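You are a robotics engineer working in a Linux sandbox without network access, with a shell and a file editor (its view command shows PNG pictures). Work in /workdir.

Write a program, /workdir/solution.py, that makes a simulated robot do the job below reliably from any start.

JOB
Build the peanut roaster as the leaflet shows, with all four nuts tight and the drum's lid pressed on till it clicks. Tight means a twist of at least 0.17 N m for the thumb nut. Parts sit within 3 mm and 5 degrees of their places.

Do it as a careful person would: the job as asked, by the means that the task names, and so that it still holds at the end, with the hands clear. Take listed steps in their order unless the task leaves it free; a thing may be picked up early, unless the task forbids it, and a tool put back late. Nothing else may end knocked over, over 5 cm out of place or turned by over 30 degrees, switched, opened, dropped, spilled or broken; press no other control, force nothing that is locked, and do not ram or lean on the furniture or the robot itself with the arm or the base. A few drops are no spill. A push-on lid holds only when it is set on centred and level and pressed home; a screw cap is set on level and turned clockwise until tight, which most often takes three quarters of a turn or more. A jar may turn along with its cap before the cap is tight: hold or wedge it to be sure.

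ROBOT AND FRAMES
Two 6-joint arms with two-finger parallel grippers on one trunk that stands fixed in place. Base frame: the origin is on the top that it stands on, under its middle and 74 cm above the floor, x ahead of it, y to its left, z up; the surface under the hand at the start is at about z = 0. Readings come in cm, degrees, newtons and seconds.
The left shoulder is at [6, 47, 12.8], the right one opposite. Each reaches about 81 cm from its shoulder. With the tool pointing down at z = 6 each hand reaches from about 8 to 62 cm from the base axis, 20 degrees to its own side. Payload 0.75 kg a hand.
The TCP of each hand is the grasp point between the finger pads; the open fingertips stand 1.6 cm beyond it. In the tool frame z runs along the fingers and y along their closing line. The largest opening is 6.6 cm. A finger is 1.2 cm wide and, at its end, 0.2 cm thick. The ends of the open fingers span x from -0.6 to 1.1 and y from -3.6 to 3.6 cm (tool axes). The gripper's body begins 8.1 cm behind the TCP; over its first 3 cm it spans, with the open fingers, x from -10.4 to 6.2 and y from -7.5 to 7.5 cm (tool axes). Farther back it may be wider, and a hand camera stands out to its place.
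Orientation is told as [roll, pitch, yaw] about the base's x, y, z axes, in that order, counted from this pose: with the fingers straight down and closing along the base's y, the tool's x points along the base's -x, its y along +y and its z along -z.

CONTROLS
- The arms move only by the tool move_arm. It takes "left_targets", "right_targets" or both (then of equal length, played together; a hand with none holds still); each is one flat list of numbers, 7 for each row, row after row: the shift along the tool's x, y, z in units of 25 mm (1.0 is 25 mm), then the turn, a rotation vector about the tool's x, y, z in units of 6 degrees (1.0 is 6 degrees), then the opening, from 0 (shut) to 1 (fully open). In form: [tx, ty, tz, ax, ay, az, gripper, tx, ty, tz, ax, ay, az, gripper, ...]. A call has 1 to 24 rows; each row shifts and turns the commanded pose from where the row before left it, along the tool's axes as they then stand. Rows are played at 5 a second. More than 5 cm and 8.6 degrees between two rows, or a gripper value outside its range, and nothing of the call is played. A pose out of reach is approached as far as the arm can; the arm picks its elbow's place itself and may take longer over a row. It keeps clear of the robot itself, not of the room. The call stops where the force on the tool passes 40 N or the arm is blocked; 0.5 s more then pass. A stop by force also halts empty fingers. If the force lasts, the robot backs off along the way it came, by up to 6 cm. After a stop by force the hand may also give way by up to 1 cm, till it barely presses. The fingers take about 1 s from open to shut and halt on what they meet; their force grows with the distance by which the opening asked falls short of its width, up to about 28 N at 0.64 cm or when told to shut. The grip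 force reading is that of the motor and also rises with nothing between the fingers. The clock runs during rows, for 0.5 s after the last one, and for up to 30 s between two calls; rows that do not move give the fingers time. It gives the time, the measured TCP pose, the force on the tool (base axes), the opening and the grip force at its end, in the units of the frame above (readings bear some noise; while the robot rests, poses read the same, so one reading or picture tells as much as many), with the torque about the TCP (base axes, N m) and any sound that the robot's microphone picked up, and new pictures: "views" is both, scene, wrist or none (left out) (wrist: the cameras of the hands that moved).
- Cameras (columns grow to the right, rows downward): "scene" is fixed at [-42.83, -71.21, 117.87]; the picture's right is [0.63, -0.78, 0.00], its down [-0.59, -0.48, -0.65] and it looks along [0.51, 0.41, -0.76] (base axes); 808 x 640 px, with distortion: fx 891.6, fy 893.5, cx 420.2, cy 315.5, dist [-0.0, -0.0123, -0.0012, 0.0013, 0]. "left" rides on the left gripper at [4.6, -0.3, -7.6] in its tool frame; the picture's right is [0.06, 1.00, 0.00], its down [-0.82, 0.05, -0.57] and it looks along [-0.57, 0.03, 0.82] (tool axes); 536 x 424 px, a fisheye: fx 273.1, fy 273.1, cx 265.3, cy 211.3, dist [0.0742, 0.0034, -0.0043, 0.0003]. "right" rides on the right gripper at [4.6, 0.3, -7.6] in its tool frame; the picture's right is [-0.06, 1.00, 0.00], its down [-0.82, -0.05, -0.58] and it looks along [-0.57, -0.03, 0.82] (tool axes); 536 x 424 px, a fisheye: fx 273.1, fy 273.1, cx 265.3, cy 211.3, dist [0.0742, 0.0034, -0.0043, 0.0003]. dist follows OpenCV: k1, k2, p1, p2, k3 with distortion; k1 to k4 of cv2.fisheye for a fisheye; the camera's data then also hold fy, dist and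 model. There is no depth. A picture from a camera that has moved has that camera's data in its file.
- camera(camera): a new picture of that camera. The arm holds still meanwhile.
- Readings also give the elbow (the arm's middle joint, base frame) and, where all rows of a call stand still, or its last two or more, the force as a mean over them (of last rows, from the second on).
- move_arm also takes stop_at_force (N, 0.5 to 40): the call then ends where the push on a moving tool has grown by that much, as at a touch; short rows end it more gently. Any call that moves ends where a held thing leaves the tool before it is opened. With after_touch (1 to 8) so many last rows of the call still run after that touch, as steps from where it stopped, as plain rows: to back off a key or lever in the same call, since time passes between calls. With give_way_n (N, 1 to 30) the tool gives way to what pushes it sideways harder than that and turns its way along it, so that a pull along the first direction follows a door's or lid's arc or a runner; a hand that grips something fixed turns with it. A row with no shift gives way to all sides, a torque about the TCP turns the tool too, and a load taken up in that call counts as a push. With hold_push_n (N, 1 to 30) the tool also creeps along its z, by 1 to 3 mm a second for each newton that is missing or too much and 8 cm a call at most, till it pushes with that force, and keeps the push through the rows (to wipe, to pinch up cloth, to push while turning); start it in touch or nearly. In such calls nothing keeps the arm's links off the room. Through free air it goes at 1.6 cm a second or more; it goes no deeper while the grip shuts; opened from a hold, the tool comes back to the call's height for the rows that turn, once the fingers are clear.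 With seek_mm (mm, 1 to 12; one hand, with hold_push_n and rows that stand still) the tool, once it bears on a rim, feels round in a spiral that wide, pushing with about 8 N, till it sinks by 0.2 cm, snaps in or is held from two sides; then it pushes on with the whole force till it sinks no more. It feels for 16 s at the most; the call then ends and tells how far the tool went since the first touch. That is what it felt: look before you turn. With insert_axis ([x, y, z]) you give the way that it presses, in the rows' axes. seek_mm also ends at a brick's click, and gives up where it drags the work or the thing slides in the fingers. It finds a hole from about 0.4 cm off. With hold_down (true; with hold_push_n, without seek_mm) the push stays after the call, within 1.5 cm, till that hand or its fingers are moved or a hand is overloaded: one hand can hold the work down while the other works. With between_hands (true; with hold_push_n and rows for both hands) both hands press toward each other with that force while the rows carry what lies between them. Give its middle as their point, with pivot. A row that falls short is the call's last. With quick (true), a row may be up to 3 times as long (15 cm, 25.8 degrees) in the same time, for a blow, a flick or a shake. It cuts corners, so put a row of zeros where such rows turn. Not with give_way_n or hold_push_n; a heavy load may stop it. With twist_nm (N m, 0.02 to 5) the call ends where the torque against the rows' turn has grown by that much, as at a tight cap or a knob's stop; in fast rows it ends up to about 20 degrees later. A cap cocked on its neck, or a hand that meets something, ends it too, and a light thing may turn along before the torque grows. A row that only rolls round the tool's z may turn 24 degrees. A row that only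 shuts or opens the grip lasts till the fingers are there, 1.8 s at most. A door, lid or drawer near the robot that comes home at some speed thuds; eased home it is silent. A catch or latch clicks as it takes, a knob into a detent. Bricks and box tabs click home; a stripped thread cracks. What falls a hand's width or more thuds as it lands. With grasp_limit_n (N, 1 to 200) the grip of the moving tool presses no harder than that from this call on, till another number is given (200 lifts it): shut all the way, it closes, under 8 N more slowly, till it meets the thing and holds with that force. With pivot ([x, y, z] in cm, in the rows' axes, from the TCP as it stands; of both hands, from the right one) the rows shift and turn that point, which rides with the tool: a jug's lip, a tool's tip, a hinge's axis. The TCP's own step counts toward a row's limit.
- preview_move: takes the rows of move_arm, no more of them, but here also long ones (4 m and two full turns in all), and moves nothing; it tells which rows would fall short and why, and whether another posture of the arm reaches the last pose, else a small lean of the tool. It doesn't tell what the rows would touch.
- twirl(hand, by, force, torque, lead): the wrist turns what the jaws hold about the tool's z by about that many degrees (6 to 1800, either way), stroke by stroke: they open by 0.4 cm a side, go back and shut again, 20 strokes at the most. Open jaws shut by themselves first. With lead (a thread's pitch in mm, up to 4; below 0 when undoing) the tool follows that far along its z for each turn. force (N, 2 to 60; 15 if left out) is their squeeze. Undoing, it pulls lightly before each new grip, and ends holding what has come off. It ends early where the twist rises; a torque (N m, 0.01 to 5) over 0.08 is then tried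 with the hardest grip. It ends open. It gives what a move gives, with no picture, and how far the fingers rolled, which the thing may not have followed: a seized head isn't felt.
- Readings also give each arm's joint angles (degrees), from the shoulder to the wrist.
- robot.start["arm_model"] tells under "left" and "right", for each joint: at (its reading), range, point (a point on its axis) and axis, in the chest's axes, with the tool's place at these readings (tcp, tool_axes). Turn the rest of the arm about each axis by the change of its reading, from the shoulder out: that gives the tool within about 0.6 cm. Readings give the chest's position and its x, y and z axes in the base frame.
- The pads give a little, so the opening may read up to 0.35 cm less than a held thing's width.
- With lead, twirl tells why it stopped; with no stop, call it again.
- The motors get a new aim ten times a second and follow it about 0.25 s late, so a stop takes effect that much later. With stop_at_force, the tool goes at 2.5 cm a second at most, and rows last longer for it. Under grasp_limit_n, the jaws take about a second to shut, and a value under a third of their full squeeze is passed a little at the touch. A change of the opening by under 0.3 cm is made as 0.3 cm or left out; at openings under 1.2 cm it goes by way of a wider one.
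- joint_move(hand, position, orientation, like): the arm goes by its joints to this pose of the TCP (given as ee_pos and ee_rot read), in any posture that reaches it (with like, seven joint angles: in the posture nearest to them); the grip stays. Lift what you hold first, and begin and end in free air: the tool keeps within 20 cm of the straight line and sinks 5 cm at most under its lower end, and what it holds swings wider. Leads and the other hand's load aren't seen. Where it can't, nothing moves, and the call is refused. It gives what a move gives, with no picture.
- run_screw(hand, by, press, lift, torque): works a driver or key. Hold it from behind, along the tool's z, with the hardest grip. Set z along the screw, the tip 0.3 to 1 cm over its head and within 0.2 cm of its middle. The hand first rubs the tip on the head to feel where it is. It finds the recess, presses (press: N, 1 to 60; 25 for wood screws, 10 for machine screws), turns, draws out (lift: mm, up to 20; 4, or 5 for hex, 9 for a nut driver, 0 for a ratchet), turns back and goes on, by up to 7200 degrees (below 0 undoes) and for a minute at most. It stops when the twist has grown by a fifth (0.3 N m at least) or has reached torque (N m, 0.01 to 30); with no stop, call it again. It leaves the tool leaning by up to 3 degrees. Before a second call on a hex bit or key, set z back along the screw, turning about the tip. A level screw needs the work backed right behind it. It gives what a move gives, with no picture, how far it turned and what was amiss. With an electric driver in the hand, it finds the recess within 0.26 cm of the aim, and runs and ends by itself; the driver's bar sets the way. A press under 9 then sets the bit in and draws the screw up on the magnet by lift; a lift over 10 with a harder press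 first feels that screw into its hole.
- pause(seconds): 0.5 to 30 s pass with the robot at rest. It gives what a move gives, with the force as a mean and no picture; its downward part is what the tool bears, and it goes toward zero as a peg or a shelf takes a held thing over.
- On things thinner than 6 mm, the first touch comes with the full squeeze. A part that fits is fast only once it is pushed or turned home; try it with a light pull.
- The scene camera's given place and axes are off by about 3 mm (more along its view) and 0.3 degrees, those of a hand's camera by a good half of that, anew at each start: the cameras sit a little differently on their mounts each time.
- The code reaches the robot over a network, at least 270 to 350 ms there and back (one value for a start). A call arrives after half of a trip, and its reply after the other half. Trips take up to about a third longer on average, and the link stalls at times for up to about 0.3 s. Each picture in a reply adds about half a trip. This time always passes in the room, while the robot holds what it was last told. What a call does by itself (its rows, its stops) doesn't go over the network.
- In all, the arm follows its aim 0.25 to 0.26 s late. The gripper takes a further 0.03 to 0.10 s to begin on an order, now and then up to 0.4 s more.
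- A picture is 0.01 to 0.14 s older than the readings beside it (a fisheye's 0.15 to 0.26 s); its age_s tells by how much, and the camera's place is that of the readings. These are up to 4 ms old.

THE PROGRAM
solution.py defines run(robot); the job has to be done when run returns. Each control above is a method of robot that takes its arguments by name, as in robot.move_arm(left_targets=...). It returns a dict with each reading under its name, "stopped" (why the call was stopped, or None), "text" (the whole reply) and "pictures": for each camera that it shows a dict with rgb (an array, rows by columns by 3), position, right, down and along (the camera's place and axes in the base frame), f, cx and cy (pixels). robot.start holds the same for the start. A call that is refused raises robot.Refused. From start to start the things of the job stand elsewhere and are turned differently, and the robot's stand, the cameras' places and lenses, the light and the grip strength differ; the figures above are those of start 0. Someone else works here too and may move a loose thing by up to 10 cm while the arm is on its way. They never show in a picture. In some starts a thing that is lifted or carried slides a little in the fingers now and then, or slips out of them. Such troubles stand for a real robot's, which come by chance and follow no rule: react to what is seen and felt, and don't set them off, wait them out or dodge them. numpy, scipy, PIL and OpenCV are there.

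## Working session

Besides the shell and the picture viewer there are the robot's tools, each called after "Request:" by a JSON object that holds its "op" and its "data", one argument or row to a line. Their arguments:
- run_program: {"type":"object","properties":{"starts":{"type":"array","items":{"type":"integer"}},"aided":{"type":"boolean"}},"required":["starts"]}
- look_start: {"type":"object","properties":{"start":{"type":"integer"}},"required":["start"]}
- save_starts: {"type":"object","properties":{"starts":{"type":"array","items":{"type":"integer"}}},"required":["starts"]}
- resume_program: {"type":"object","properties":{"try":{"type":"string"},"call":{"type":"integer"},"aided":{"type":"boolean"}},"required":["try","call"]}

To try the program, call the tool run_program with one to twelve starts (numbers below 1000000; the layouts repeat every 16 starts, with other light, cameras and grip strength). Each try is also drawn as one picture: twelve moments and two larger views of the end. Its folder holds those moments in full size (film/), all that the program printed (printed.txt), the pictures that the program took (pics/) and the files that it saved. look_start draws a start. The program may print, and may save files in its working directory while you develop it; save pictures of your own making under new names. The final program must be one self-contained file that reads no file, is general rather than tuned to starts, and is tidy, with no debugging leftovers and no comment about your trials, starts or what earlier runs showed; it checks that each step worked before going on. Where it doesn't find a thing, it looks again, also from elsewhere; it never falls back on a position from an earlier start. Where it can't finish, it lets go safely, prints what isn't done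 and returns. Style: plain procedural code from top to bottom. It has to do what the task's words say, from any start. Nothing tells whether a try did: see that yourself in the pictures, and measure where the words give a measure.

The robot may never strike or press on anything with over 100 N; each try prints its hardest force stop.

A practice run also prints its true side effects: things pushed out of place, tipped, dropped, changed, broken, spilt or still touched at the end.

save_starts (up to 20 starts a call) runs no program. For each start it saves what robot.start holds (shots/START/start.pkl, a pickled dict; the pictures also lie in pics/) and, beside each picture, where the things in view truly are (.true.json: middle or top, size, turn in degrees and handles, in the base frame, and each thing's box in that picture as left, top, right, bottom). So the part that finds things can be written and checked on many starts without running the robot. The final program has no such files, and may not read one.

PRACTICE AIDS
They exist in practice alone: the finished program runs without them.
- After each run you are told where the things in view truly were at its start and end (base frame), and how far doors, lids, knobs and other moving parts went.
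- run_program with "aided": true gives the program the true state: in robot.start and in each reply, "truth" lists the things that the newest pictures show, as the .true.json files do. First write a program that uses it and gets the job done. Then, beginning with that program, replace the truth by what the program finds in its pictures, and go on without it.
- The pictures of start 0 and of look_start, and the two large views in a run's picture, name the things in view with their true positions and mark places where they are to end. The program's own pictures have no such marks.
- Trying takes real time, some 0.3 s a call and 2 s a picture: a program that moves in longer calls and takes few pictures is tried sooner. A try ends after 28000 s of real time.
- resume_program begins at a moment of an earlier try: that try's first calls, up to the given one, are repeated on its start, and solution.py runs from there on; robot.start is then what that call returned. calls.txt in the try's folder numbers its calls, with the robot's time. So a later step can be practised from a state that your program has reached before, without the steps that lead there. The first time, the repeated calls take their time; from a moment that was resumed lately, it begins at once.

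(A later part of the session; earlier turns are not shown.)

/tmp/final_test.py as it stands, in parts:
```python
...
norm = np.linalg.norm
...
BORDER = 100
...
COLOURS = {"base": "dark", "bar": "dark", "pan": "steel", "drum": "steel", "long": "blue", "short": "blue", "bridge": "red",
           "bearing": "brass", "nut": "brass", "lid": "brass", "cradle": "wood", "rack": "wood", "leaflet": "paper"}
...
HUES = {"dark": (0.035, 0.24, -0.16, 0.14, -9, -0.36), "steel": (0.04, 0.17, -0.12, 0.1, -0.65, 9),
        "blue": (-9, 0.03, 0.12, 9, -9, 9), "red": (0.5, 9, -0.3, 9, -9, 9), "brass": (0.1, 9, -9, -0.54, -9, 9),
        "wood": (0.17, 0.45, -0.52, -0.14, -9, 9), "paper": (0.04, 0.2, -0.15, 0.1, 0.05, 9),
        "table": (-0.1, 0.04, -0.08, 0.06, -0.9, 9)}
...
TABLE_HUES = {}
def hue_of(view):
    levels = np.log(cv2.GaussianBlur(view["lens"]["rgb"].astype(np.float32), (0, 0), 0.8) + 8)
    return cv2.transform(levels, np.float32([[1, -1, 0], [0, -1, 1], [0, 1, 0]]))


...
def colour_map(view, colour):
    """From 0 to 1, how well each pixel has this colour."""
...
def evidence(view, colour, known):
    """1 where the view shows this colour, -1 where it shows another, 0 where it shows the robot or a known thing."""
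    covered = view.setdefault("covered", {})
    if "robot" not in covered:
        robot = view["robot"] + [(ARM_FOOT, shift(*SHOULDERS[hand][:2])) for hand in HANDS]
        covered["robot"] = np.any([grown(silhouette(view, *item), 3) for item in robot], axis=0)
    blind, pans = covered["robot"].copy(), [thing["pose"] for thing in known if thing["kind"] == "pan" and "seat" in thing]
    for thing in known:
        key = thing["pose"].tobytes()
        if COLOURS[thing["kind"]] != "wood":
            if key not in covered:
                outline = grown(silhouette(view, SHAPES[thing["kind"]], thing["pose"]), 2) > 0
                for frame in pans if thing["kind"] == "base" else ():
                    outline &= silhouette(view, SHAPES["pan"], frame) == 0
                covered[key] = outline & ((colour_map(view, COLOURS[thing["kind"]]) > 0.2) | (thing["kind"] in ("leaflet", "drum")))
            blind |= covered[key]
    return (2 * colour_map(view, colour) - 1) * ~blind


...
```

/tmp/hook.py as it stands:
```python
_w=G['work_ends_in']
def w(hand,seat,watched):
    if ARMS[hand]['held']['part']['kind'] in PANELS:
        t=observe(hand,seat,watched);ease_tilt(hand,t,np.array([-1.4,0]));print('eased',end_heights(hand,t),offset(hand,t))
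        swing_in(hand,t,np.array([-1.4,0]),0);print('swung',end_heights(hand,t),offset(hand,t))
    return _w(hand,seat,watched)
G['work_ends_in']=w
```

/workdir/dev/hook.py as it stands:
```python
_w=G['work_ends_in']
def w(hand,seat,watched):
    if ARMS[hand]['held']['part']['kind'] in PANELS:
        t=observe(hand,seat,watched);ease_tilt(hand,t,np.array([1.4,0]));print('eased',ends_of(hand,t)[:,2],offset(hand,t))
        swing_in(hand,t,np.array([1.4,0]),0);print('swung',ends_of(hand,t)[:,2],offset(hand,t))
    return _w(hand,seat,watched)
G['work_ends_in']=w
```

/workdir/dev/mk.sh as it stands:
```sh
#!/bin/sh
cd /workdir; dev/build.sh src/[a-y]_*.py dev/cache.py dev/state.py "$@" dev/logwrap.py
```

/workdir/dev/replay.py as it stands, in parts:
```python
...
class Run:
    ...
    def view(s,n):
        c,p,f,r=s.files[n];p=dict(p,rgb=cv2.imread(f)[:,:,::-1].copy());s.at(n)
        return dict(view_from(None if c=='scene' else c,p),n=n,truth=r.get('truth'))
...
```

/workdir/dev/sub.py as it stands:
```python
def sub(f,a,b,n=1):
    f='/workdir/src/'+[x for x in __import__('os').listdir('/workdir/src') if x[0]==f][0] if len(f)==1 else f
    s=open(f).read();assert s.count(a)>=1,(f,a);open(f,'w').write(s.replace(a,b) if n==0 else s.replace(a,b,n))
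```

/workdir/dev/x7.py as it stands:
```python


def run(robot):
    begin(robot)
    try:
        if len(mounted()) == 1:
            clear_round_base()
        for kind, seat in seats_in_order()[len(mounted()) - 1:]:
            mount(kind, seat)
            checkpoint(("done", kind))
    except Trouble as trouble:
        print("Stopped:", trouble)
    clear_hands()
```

```bash
cd /workdir && cat src/d_see.py && sed -n 1,246p src/a_geom.py
```

```text
# ---------------------------------------------------------------- fitting shapes to pictures
# A view holds a picture, its lens, the camera's pose and the shapes of the robot in front of it.

BORDER = 100


def make_view(picture):
    tone = np.sqrt(picture["rgb"].astype(np.float32) / 255 + 0.02)
    return {"lens": picture, "tone": cv2.GaussianBlur(tone, (0, 0), 0.6)}


def pixels_of(view, points):
    return project(view["lens"], apply(inv(view["camera"]), points))


def in_picture(view, pixels, border=4):
    height, width = view["tone"].shape[:2]
    return np.all((pixels > border) & (pixels < [width - 1 - border, height - 1 - border]), axis=-1)


def unhidden(view, points, blockers, margin=0.04):
    """Which points neither the robot nor the blockers, pairs of shape and pose, hide."""
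    free = np.ones(len(points), bool)
    for (shape, frame), grow in [(item, 0.08) for item in view["robot"]] + [(item, margin) for item in blockers]:
        local, eye = apply(inv(frame), points), apply(inv(frame), view["camera"][:3, 3])
        rays = local - eye
        nearest = eye + rays * np.clip(rays @ (shape["middle"] - eye) / np.sum(rays * rays, axis=1), 0, 1)[:, None]
        near = np.nonzero(free & (norm(nearest - shape["middle"], axis=1) < shape["radius"] + grow))[0]
        if len(near):
            free[near] = ~hidden_by(shape, local[near], eye, grow)
    return free


def visible_edges(view, shape, frame, blockers=(), most=3000):
    """The numbers of the shape's edge samples that show in the view, thinned to about so many at most."""
    eye = apply(inv(frame), view["camera"][:3, 3])
    sight = eye - shape["points"]
    one, two = np.sum(shape["one"] * sight, axis=1) > 0, np.sum(shape["two"] * sight, axis=1) > 0
    seen = np.nonzero(np.where(shape["smooth"], one != two, one | two))[0]
    seen = seen[in_picture(view, pixels_of(view, apply(frame, shape["points"][seen])))]
    seen = seen[::max(1, len(seen) // most)]
    seen = seen[unhidden(view, apply(frame, shape["points"][seen]), blockers)]
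    return seen[~hidden_by(shape, shape["points"][seen], eye, -0.012)]


def edge_lines(view, shape, frame, seen):
    """Pixels, normals and lengths in the picture of edge samples."""
    pixels = pixels_of(view, apply(frame, shape["points"][seen]))
    course = (pixels_of(view, apply(frame, shape["points"][seen] + 0.01 * shape["along"][seen])) - pixels) / 0.01
    return pixels, unit(course)[:, ::-1] * [-1, 1], norm(course, axis=1) * shape["length"][seen]


def match_edges(view, pixels, normals, spread):
    """How far along each normal the likeliest edge of the picture lies, and how sure that is."""
    steps = np.arange(-np.ceil(2.5 * spread) - 1, np.ceil(2.5 * spread) + 1.1, 0.5)
    profile = 0
    for aside in (-1, 0, 1):
        where = (pixels + aside * normals[:, ::-1] * [-1, 1])[:, None] + steps[None, :, None] * normals[:, None]
        profile = profile + cv2.remap(view["tone"], where.astype(np.float32), None, cv2.INTER_CUBIC, borderMode=cv2.BORDER_REPLICATE) / 3
    slope = norm(profile[:, 2:] - profile[:, :-2], axis=2)
    before, here, after = slope[:, :-2], slope[:, 1:-1], slope[:, 2:]
    peak = (here > before) & (here >= after) & (here > 0.01)
    offsets = steps[2:-2] + 0.25 * peak * (before - after) / np.minimum(before - 2 * here + after, -1e-9)
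    merit = peak * here ** 1.5 / (here ** 1.5 + 0.05 ** 1.5) * np.exp(-0.5 * (offsets / spread) ** 2)
    best = np.arange(len(pixels)), merit.argmax(axis=1)
    return offsets[best], merit[best]


def fit_shape(views, shape, frame, doubt, blockers=(), spreads=(4, 3, 2, 1.5, 1, 1), prior=None, axes=np.eye(3)):
    """Move the shape till its edges lie on those of the views.

    doubt says how far it may be from the prior pose, in cm and degrees along and about the axes.
    Gives the pose, how well its edges were found, the length of edge in view and the information on the pose.
    """
    prior = frame if prior is None else prior
    axes = np.kron(np.eye(2), axes.T @ prior[:3, :3])
    firmness = axes.T @ np.diag(1 / np.array(doubt, float) ** 2) @ axes
    nudges = [step_pose(row) for row in np.diag([0.001] * 3 + [0.01] * 3)]
    for turn, spread in enumerate(spreads):
        slopes, misses, merits, lengths = [np.zeros((0, 6))], [[]], [[]], [[]]
        if turn % 2 == 0:
            shown = [visible_edges(view, shape, frame, blockers) for view in views]
        for view, seen in zip(views, shown):
            if len(seen):
                pixels, normals, length = edge_lines(view, shape, frame, seen)
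                offsets, merit = match_edges(view, pixels, normals, spread)
                moved = pixels_of(view, np.array([apply(frame @ nudge, shape["points"][seen]) for nudge in nudges]))
                slopes.append(np.sum((moved - pixels) * normals, axis=2).T / ([0.001] * 3 + [0.01] * 3))
                misses.append(offsets), merits.append(merit), lengths.append(np.minimum(length, 6))
        slopes, misses, merits, lengths = (np.concatenate(rows) for rows in (slopes, misses, merits, lengths))
        step, off = np.zeros(6), pose_step(inv(prior) @ frame)
        for _ in range(5):
            weights = merits * lengths / (1 + (2 * (misses - slopes @ step) / spread) ** 2) / (4 * spread)
            information = (slopes.T * weights) @ slopes
            step = np.linalg.solve(information + firmness, (slopes.T * weights) @ misses - firmness @ off)
        frame = frame @ step_pose(step)
    return {"pose": frame, "score": merits @ lengths / (lengths.sum() + 20), "length": lengths.sum(), "information": information}


def silhouette(view, shape, frame):
    """The shape's outline filled in, as a mask of the view."""
    mask = np.zeros(view["tone"].shape[:2], np.uint8)
    pixels = np.round(pixels_of(view, apply(frame, shape["corners"])) * 8).clip(-3e4, 3e4).astype(np.int32)
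    for solid in np.split(pixels, shape["splits"]):
        cv2.fillConvexPoly(mask, cv2.convexHull(solid), 1, shift=3)
    return mask


def grown(mask, pixels):
    return cv2.dilate(mask, np.ones((2 * pixels + 1, 2 * pixels + 1), np.uint8))


def edge_maps(view):
    """For eight directions, how much of an edge across that direction each pixel shows, with a blank border."""
    if "maps" not in view:
        tone = cv2.GaussianBlur(view["tone"], (0, 0), 0.8)
        dx, dy = cv2.Sobel(tone, -1, 1, 0) / 4, cv2.Sobel(tone, -1, 0, 1) / 4
        slopes = [norm(np.float32(np.cos(angle)) * dx + np.float32(np.sin(angle)) * dy, axis=2) for angle in np.arange(8) * np.pi / 8]
        clear = [np.maximum(slopes[k] - 1.5 * slopes[k - 4], 0) for k in range(8)]
        maps = np.array([cv2.GaussianBlur(255 * edge / (edge + 0.04), (0, 0), 1.2) for edge in clear], np.uint8)
        view["maps"] = np.pad(maps, ((0, 0), (BORDER, BORDER), (BORDER, BORDER)))
    return view["maps"]


def slide_merits(view, shape, frame, reach, colour=None, blockers=()):
    """How well the shape fits when slid across the picture by up to reach pixels, and how much of it shows.

    colour is a map of the picture, from -1 where it has not the shape's colour to 1 where it has.
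    """
    seen = visible_edges(view, shape, frame, blockers, most=200)
    if len(seen) < 5:
        return np.zeros((2 * reach + 1, 2 * reach + 1), np.float32), 1e-6
    pixels, normals, lengths = edge_lines(view, shape, frame, seen)
    ways = np.round(np.arctan2(normals[:, 1], normals[:, 0]) / np.pi * 8).astype(int) % 8
    x, y = np.round(pixels).astype(int).T + BORDER - reach
    windows = np.lib.stride_tricks.sliding_window_view(edge_maps(view), (2 * reach + 1, 2 * reach + 1), axis=(1, 2))
    merits = np.einsum("i,ijk", (lengths / lengths.sum() / 255).astype(np.float32), windows[ways, y, x])
    if colour is not None:
        inside = silhouette(view, shape, frame)
        left, top, width, height = np.add(cv2.boundingRect(inside), [BORDER - 4, BORDER - 4, 8, 8])
        inside = np.pad(inside, BORDER)[top:top + height, left:left + width]
        ring = grown(inside, 4) - grown(inside, 1)
        stencil = (inside / max(inside.sum(), 1) - 0.5 * ring / max(ring.sum(), 1)).astype(np.float32)
        centre = left + width / 2 - 0.5 - BORDER, top + height / 2 - 0.5 - BORDER
        around = cv2.getRectSubPix(colour, (width + 2 * reach, height + 2 * reach), centre)
        merits += 0.1 * cv2.matchTemplate(around, stencil, cv2.TM_CCORR)
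    return merits, lengths.mean() * len(seen)


def slide_shape(view, shape, frame, reach, colour=None):
    """Slide the shape across one picture to where it fits best; gives the merit and the pose."""
    merits, _ = slide_merits(view, shape, frame, reach, colour)
    down, right = np.unravel_index(merits.argmax(), merits.shape)
    start, end = rays_of(view["lens"], pixels_of(view, apply(frame, shape["middle"])) + [[0, 0], [right - reach, down - reach]])
    swing = view["camera"] @ spin(*np.degrees(np.cross(start, end))) @ inv(view["camera"])
    return merits.max(), swing @ frame


def slide_jointly(views, maps, shape, frame, reach, rises, blockers=()):
    """Shift the shape by up to reach cm along the table, and by one of the rises, to where it fits all views best."""
    steps = np.arange(-reach, reach + 0.01, max(0.12, reach / 40))
    shifts = np.stack(np.meshgrid(steps, steps, rises, indexing="ij"), axis=-1).reshape(len(steps), -1, 3)
    total, weights = 0, 0
    for view, colour in zip(views, maps):
        centre, *nudged = pixels_of(view, apply(frame, shape["middle"]) + np.vstack([np.zeros(3), np.eye(3) * 0.1]))
        slides = shifts @ ((nudged - centre) * 10)
        span = int(min(np.abs(slides).max() + 1, BORDER))
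        merits, length = slide_merits(view, shape, frame, span, colour, blockers)
        total = total + length ** 0.5 * cv2.remap(merits, (slides + span).astype(np.float32), None, cv2.INTER_LINEAR)
        weights += length ** 0.5
    return total.max() / weights, shift(*shifts[np.unravel_index(total.argmax(), total.shape)]) @ frame
"""Builds the peanut roaster: pan, grate bars, panels, bridges, thumb nuts, bearings, drum and lid.

Both hands first look over the table. Models of the parts are fitted to these pictures, which also calibrates the arms.
Each part is then picked up, measured in the fingers, felt into its seat while the other hand watches, and checked there.
After a mishap the part is looked for anew and the step is tried again.
"""
import itertools

import cv2
import numpy as np
from scipy.optimize import least_squares
from scipy.spatial import ConvexHull
from scipy.spatial.transform import Rotation

# ---------------------------------------------------------------- poses
# Lengths are in cm, angles in degrees, poses are 4 x 4 matrices.

UP = np.array([0.0, 0.0, 1.0])
inv = np.linalg.inv
norm = np.linalg.norm


def pose(place=(0, 0, 0), turn=None):
    result = np.eye(4)
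    result[:3, 3] = place
    if turn is not None:
        result[:3, :3] = turn
    return result


def shift(x=0.0, y=0.0, z=0.0):
    return pose((x, y, z))


def spin(x=0.0, y=0.0, z=0.0):
    """The turn by a rotation vector."""
    return pose(turn=cv2.Rodrigues(np.radians([x, y, z]))[0])


def step_pose(step):
    """The pose for six numbers: a shift and a rotation vector."""
    return pose(step[:3], cv2.Rodrigues(np.radians(step[3:6]))[0])


def pose_step(frame):
    return np.r_[frame[:3, 3], Rotation.from_matrix(frame[:3, :3]).as_rotvec(degrees=True)]


def turned_about(point, turn):
    return shift(*point) @ turn @ shift(*-np.asarray(point))


def apply(frame, points):
    return np.asarray(points, float) @ frame[:3, :3].T + frame[:3, 3]


def unit(vectors):
    return vectors / np.maximum(norm(vectors, axis=-1, keepdims=True), 1e-9)


def heading(vector):
    return np.degrees(np.arctan2(vector[1], vector[0]))


def angle_between(a, b):
    return np.degrees(np.arccos(np.clip(unit(a) @ unit(b), -1, 1)))


def wrap(angle, period=360.0):
    return (angle + period / 2) % period - period / 2


# ---------------------------------------------------------------- shapes
# A shape is a union of convex solids, with sample points along its edges.


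def box(x0, x1, y0, y1, z0, z1):
    return np.array([[x, y, z] for x in (x0, x1) for y in (y0, y1) for z in (z0, z1)], float)


def circle(radius, at, axis=2, centre=(0, 0), sides=32):
    angles = np.arange(sides) * 2 * np.pi / sides
    flat = np.c_[centre[0] + radius * np.cos(angles), centre[1] + radius * np.sin(angles)]
    return np.insert(flat, axis, at, axis=1)


def lathe(profile, axis=2, centre=(0, 0), sides=32):
    """A round solid from (radius, place along the axis) pairs."""
    return np.vstack([circle(radius, at, axis, centre, sides) for radius, at in profile])


def extrude(outline, lo, hi, axis):
    flat = np.array(outline, float)
    return np.vstack([np.insert(flat, axis, at, axis=1) for at in (lo, hi)])


def rounded_slab(x, y, height, radius):
    """A slab of half sizes x and y whose level edges are rounded."""
    layers = []
    for angle in np.radians(np.arange(0, 91, 15)):
        inset, lift = radius * (1 - np.cos(angle)), radius * (1 - np.sin(angle))
        layers.append(box(inset - x, x - inset, inset - y, y - inset, lift, height - lift))
    return np.vstack(layers)


def mirrored(solids, axes):
    for axis in axes:
        solids = solids + [solid * np.where(np.arange(3) == axis, -1, 1) for solid in solids]
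    return solids


def depth_outside(shape, points):
    """How far each point lies outside the shape (below 0: inside)."""
    beyond = points @ shape["planes"][:, :3].T + shape["planes"][:, 3]
    return np.maximum.reduceat(beyond, shape["firsts"], axis=1).min(axis=1)


def extent_of(corners):
    lo, hi = corners.min(axis=0), corners.max(axis=0)
    return {"corners": corners, "middle": (lo + hi) / 2, "radius": norm(corners - (lo + hi) / 2, axis=1).max(),
            "bounds": box(*np.c_[lo, hi].ravel())}


def make_shape(solids, marks=(), spacing=0.25):
    """marks are closed outlines drawn on a face, such as the rims of holes: (points, normal)."""
    planes, firsts, edges, first = [], [], [], 0
    for points in solids:
        hull = ConvexHull(points)
        firsts.append(sum(map(len, planes)))
        planes.append(np.unique(np.round(hull.equations, 5) + 0.0, axis=0))
        for face, others in enumerate(hull.neighbors):
            for other in others[others > face]:
                one, two = hull.equations[face, :3], hull.equations[other, :3]
                if one @ two < 0.9995:
                    a, b = np.intersect1d(hull.simplices[face], hull.simplices[other])
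                    edges.append((a + first, b + first, one, two, one @ two > 0.955))
        first += len(points)
    for points, normal in marks:
        count = len(points)
        edges += [(first + i, first + (i + 1) % count, normal, normal, False) for i in range(count)]
        first += count
    corners = np.vstack(list(solids) + [points for points, _ in marks])
    rows = []
    for a, b, one, two, smooth in edges:
        length = norm(corners[b] - corners[a])
        count = max(1, int(round(length / spacing)))
        rows += [(a, b, (i + 0.5) / count, *one, *two, smooth, length / count) for i in range(count)]
    rows = np.array(rows, float)
    a, b = corners[rows[:, 0].astype(int)], corners[rows[:, 1].astype(int)]
    points, one, two = a + rows[:, 2:3] * (b - a), rows[:, 3:6], rows[:, 6:9]
    shape = dict(extent_of(np.vstack(solids)), planes=np.vstack(planes), firsts=np.array(firsts),
                 splits=np.cumsum([len(solid) for solid in solids])[:-1])
    out, flush = np.zeros(len(points), bool), np.zeros(len(points), bool)
    for face, other in ((one, two), (two, one)):
        onward = unit(other - face * np.sum(face * other, axis=1, keepdims=True))
        bare = depth_outside(shape, points - 0.02 * onward + 0.005 * face) > 0
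        under, over = (depth_outside(shape, points + 0.02 * onward + depth * face) < 0 for depth in (-0.002, 0.005))
        out |= bare
        flush |= bare & under & ~over & (norm(face - other, axis=1) > 0.31)
    keep = out & ~flush
    shape.update(points=points[keep], along=unit(b - a)[keep], one=one[keep], two=two[keep],
                 smooth=rows[keep, 9] > 0, length=rows[keep, 10])
    skin = np.vstack([shape["corners"], shape["points"]])
    shape["skin"] = skin[np.unique(np.round(skin / 0.4), axis=0, return_index=True)[1]]
    return shape


def joined(members):
    """One shape made of (shape, pose) pairs."""
    whole = extent_of(np.vstack([apply(frame, shape["corners"]) for shape, frame in members]))
    for key in ("points", "skin"):
        whole[key] = np.vstack([apply(frame, shape[key]) for shape, frame in members])
    for key in ("along", "one", "two"):
        whole[key] = np.vstack([shape[key] @ frame[:3, :3].T for shape, frame in members])
    for key in ("smooth", "length"):
        whole[key] = np.concatenate([shape[key] for shape, _ in members])
    starts = np.cumsum([0] + [len(shape["planes"]) for shape, _ in members])
    whole["firsts"] = np.concatenate([shape["firsts"] + start for (shape, _), start in zip(members, starts)])
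    whole["planes"] = np.vstack([shape["planes"] @ inv(frame) for shape, frame in members])
    return whole


def with_edges(shape, keep):
    """The shape with only some of its edge samples."""
    return dict(shape, **{key: shape[key][keep] for key in ("points", "along", "one", "two", "smooth", "length")})


def hidden_by(shape, points, eye, margin):
    """Which points the shape, grown by margin, hides from the eye (all in the shape's frame)."""
    planes = shape["planes"].astype(np.float32)
    start = points.astype(np.float32) @ planes[:, :3].T + (planes[:, 3] - np.float32(margin))
    end = (planes[:, :3] @ eye + planes[:, 3] - margin).astype(np.float32)
    cross = start / np.where(np.abs(start - end) < 1e-6, np.float32(1e-6), start - end)
    enter = np.where(start > 0, np.where(end > 0, np.float32(2), cross), np.float32(0))
    leave = np.where((end > 0) & (start <= 0), cross, np.float32(1))
    firsts = shape["firsts"]
    return (np.maximum.reduceat(enter, firsts, axis=1) < np.minimum.reduceat(leave, firsts, axis=1)).any(axis=1)


def body(shape, frame):
    """A shape at a pose, with the box round it."""
    corners = apply(frame, shape["bounds"])
    return shape, frame, corners.min(axis=0), corners.max(axis=0)


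def clearance(bodies, others, enough):
    """About the least distance between two sets of bodies, up to enough; below 0 where they overlap."""
    least, lows, highs = enough, np.array([two[2] for two in others]), np.array([two[3] for two in others])
    for one in bodies:
        for number in np.nonzero(np.all((one[2] < highs + enough) & (lows < one[3] + enough), axis=1))[0]:
            for probe, solid in ((one, others[number]), (others[number], one)):
                points = apply(inv(solid[1]) @ probe[1], probe[0]["skin"])
                points = points[np.all((points > solid[0]["bounds"][0] - least) & (points < solid[0]["bounds"][-1] + least), axis=1)]
                if len(points):
                    least = min(least, depth_outside(solid[0], points).min())
            if least < 0:
                return least
    return least


def project(lens, points):
    """Pixels of points given in the camera's frame."""
    x, y, z = points[..., 0], points[..., 1], points[..., 2]
    k = lens["dist"]
    if lens["model"] == "fisheye":
        radius = np.maximum(np.hypot(x, y), 1e-9)
        theta = np.arctan2(radius, z)
        t2 = np.minimum(theta * theta, 2.0)
        scale = theta * (1 + t2 * (k[0] + t2 * (k[1] + t2 * (k[2] + t2 * k[3])))) / radius
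        u, v = x * scale, y * scale
    else:
        z = np.maximum(z, 1e-3)
        x, y = x / z, y / z
        r2 = np.minimum(x * x + y * y, 1.0)
        scale = 1 + r2 * (k[0] + r2 * (k[1] + r2 * k[4]))
        u = x * scale + 2 * k[2] * x * y + k[3] * (r2 + 2 * x * x)
        v = y * scale + k[2] * (r2 + 2 * y * y) + 2 * k[3] * x * y
    return np.stack([lens["f"] * u + lens["cx"], lens["fy"] * v + lens["cy"]], axis=-1)


def rays_of(lens, pixels):
    """Unit rays, in the camera's frame, through pixels."""
    matrix = np.array([[lens["f"], 0, lens["cx"]], [0, lens["fy"], lens["cy"]], [0, 0, 1]])
    undistort = cv2.fisheye.undistortPoints if lens["model"] == "fisheye" else cv2.undistortPoints
    flat = undistort(np.array(pixels, float).reshape(-1, 1, 2), matrix, np.array(lens["dist"], float)).reshape(-1, 2)
    return unit(np.c_[flat, np.ones(len(flat))])
```

```bash
cd /workdir && grep -h "^real" runs/02[345]_*/printed.txt | tr '\n' ';'; grep -n '"tone"\|"covered"\|"maps"\|"colours"' src/*.py | cut -c1-170; cat src/e_move.py | sed -n 1,75p
```

```text
real 150 cpu 3;real 4359 cpu 151;real 2579 cpu 676;real 4057 cpu 241;real 3588 cpu 170;real 3806 cpu 114;real 3995 cpu 169;real 3966 cpu 172;real 3978 cpu 143;real 7134 cpu 440;real 9890 cpu 553;real 8859 cpu 714;real 7086 cpu 408;real 7412 cpu 430;real 3604 cpu 441;real 9267 cpu 538;real 8371 cpu 494;src/d_see.py:11:    return {"lens": picture, "tone": cv2.GaussianBlur(tone, (0, 0), 0.6)}
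src/d_see.py:19:    height, width = view["tone"].shape[:2]
src/d_see.py:61:        profile = profile + cv2.remap(view["tone"], where.astype(np.float32), None, cv2.INTER_CUBIC, borderMode=cv2.BORDER_REPLICATE) / 3
src/d_see.py:104:    mask = np.zeros(view["tone"].shape[:2], np.uint8)
src/d_see.py:117:    if "maps" not in view:
src/d_see.py:118:        tone = cv2.GaussianBlur(view["tone"], (0, 0), 0.8)
src/d_see.py:123:        view["maps"] = np.pad(maps, ((0, 0), (BORDER, BORDER), (BORDER, BORDER)))
src/d_see.py:124:    return view["maps"]
src/g_find.py:56:    if "colours" not in view:
src/g_find.py:57:        hue, view["colours"] = hue_of(view) - TABLE_HUES[view["hand"]], {}
src/g_find.py:60:            view["colours"][name] = (255 * np.clip(0.5 + margin.min(axis=2), 0, 1)).astype(np.uint8)
src/g_find.py:61:    return view["colours"][colour] / np.float32(255)
src/g_find.py:66:    covered = view.setdefault("covered", {})


# ---------------------------------------------------------------- moving and looking

OPEN = 6.6
ROW_UNITS = np.array([2.5, 2.5, 2.5, 6.0, 6.0, 6.0])
JOINT_AXES = (2, 1, 1, 2, 1, 2)
LINK_WEIGHTS = ((1, 0.8, 20.0), (3, 0.7, 18.0), (5, 0.9, 9.0))
JOINT_GIVE = np.array([0.0, 0.014, 0.011, 0.07, 0.07, 0.0])
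JOINT_DRAG = np.array([0.07, 0.3, 0.3, 0.15, 0.2, 0.2])
SIGNS = {"left": np.array([-1, 1, 1, -1, 1, -1]), "right": np.ones(6)}

ROBOT = {"heard": ""}
ARMS = {}
WORLD = {"things": [], "edge": 57.0, "wall": 59.5, "bumps": 0}


class Trouble(Exception):
    """A step did not work."""


def connect(robot):
    ROBOT.update(link=robot, reply=robot.start)
    for hand in HANDS:
        tool, lens = read_tool(robot.start, hand), robot.start["pictures"][hand]
        told = inv(tool) @ camera_pose(lens)
        ARMS[hand] = {"aim": joints_for(hand, tool), "opening": OPEN, "errors": arm_errors(hand, np.zeros(18)),
                      "held": None, "told mount": told, "mount": told, "way": np.zeros(6), "lag": np.zeros(6), "astray": False,
                      "optics": make_view(lens)}


def call(name, **arguments):
    try:
        ROBOT["reply"] = getattr(ROBOT["link"], name)(**arguments)
    except ROBOT["link"].Refused as refusal:
        for hand in HANDS:
            if hand + "_targets" in arguments:
                lose_aim(hand)
        raise Trouble("the robot refused: %s" % refusal) from refusal
    ROBOT["heard"] += "".join(said for said in ROBOT["reply"]["text"].split("\n") if said.startswith("heard"))
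    return ROBOT["reply"]


def read_joints(hand):
    return joints_for(hand, read_tool(ROBOT["reply"], hand))


def tool_now(hand):
    return true_tool(ARMS[hand]["errors"], hand, read_joints(hand))


def width_now(hand):
    return ROBOT["reply"][hand + "_grip_width"]


def force_now(hand):
    return np.array(ROBOT["reply"][hand + "_ft_force"])


def joints_to(hand, tools):
    return readings_for(ARMS[hand]["errors"], hand, tools)


def aim_view(view):
    """Give the view the camera's pose and the parts of the robot in sight, as they follow from its joint readings."""
    view.update(robot=[], covered={})
    for hand, (q, width) in view["postures"].items():
        tool = true_tool(ARMS[hand]["errors"], hand, q)
        view["robot"] += finger_frames(tool, width)
        if hand == view["hand"]:
            view.update(tool=tool, camera=tool @ ARMS[hand]["mount"])
        elif view["hand"] is None or norm(tool[:3, 3] - tool_at(view["hand"], view["postures"][view["hand"]][0])[:3, 3]) < 40:
            view["robot"] += [(PALM, tool)] + [link[:2] for link in link_bodies(hand, q) if view["hand"] is None]
    return view
```

```bash
cd /workdir && python - <<'EOF'
exec(open('dev/sub.py').read())
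sub('d','''BORDER = 100
''','''BORDER = 100
WHITE = np.float32(60000)
''')
sub('d','''"tone": cv2.GaussianBlur(tone, (0, 0), 0.6)}''','''"tone": (WHITE * cv2.GaussianBlur(tone, (0, 0), 0.6)).astype(np.uint16)}''')
sub('d','''    slope = norm(profile[:, 2:] - profile[:, :-2], axis=2)
''','''    slope = norm(profile[:, 2:] - profile[:, :-2], axis=2) / WHITE
''')
sub('d','''cv2.GaussianBlur(view["tone"], (0, 0), 0.8)''','''cv2.GaussianBlur(view["tone"] / WHITE, (0, 0), 0.8)''')
sub('d','''        clear = [np.maximum(slopes[k] - 1.5 * slopes[k - 4], 0) for k in range(8)]
        maps = np.array([cv2.GaussianBlur(255 * edge / (edge + 0.04), (0, 0), 1.2) for edge in clear], np.uint8)
        view["maps"] = np.pad(maps, ((0, 0), (BORDER, BORDER), (BORDER, BORDER)))
''','''        view["maps"] = np.zeros((8, *np.add(dx.shape[:2], 2 * BORDER)), np.uint8)
        for way in range(8):
            edge = np.maximum(slopes[way] - 1.5 * slopes[way - 4], 0)
            view["maps"][way, BORDER:-BORDER, BORDER:-BORDER] = cv2.GaussianBlur(255 * edge / (edge + 0.04), (0, 0), 1.2)
''')
sub('g','''                covered[key] = outline & ((colour_map(view, COLOURS[thing["kind"]]) > 0.2) | (thing["kind"] in ("leaflet", "drum")))
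            blind |= covered[key]
''','''                outline &= (colour_map(view, COLOURS[thing["kind"]]) > 0.2) | (thing["kind"] in ("leaflet", "drum"))
                covered[key] = np.packbits(outline)
            blind |= np.unpackbits(covered[key], count=blind.size).reshape(blind.shape) > 0
''')
sub('g','''    if "colours" not in view:
        hue, view["colours"] = hue_of(view) - TABLE_HUES[view["hand"]], {}
        for name, limits in HUES.items():
            margin = np.minimum(hue - np.float32(limits[::2]), np.float32(limits[1::2]) - hue) / np.float32([0.04, 0.05, 0.25])
            view["colours"][name] = (255 * np.clip(0.5 + margin.min(axis=2), 0, 1)).astype(np.uint8)
    return view["colours"][colour] / np.float32(255)
''','''    if colour not in view.setdefault("colours", {}):
        hue, limits = hue_of(view) - TABLE_HUES[view["hand"]], np.float32(HUES[colour])
        margin = np.minimum(hue - limits[::2], limits[1::2] - hue) / np.float32([0.04, 0.05, 0.25])
        view["colours"][colour] = (255 * np.clip(0.5 + margin.min(axis=2), 0, 1)).astype(np.uint8)
    return view["colours"][colour] / np.float32(255)
''')
EOF
python dev/final.py /tmp/final_test.py; python /tmp/mem.py 025_start30
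```

```text
unused globals []
2937 lines; longest 142 over 140: 1 []
loaded 142184 anon 89168 peak 142292
calibrate_mount left 231776 anon 174512 peak 231776 0.7
calibrate_mount right 236312 anon 179048 peak 236312 0.7
search_base  259184 anon 197816 peak 259184 2.8
solve_errors  279640 anon 216800 peak 279640 2.8
solve_errors  279644 anon 216804 peak 279644 2.7
calibrate  279644 anon 216804 peak 279644 22.6
find_table_edge  317204 anon 254364 peak 317204 0.8
find_leaflet  330924 anon 267700 peak 330924 2.3
find_board rack 343700 anon 280348 peak 343700 2.1
find_board cradle 343700 anon 280348 peak 343700 1.1
find_racked_panels  360000 anon 296648 peak 360000 2.0
find_part drum 375756 anon 312404 peak 375756 54.8
find_part pan 375772 anon 312420 peak 375772 1.5
find_part bridge 387960 anon 324544 peak 387960 2.1
find_part bridge 391428 anon 328012 peak 391428 1.6
find_part lid 403552 anon 340136 peak 403552 4.9
find_part bearing 403556 anon 340140 peak 403556 2.7
find_part bearing 403560 anon 340144 peak 403560 7.3
find_part nut 403564 anon 340148 peak 403564 1.1
find_part nut 403568 anon 340152 peak 403568 1.0
find_part nut 403576 anon 340160 peak 403576 1.1
find_part nut 403580 anon 340164 peak 403580 1.4
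find_part bar 403596 anon 340180 peak 403596 2.3
find_part bar 403604 anon 340188 peak 403604 2.1
find_part bar 403608 anon 340192 peak 403608 2.3
find_part bar 403616 anon 340200 peak 403616 3.0
39 87.71114015579224
```

```bash
cd /workdir && python /tmp/rs.py 025_start30 | head -2; dev/mk.sh dev/x7.py; python dev/mock.py 7 /workdir/dev/hook.py | tail -1; grep -c RESULT /tmp/mock/notes.txt; rm -rf runs/026_*
```

```text
39 87.60525012016296
base 0 0.0 | leaflet 0.82 0.0 | rack 0.66 0.0 | cradle 0.7 0.0 | long 0.8 0.001 | long 0.68 0.001 | short 0.74 0.001 | short 0.79 0.001 | drum 0.7 0.0 | pan 0.92 0.001 | bridge 0.91 0.0 | bridge 0.95 0.001 | lid 0.81 0.002 | bearing 0.79 1.997 | bearing 0.76 0.001 | nut 0.87 0.007 | nut 0.91 0.003 | nut 0.87 0.003 | nut 0.83 0.17 | bar 0.91 0.0 | bar 0.91 0.001 | bar 0.83 0.001 | bar 0.97 0.001 | 
3087 solution.py
real 100 cpu 125
18
```

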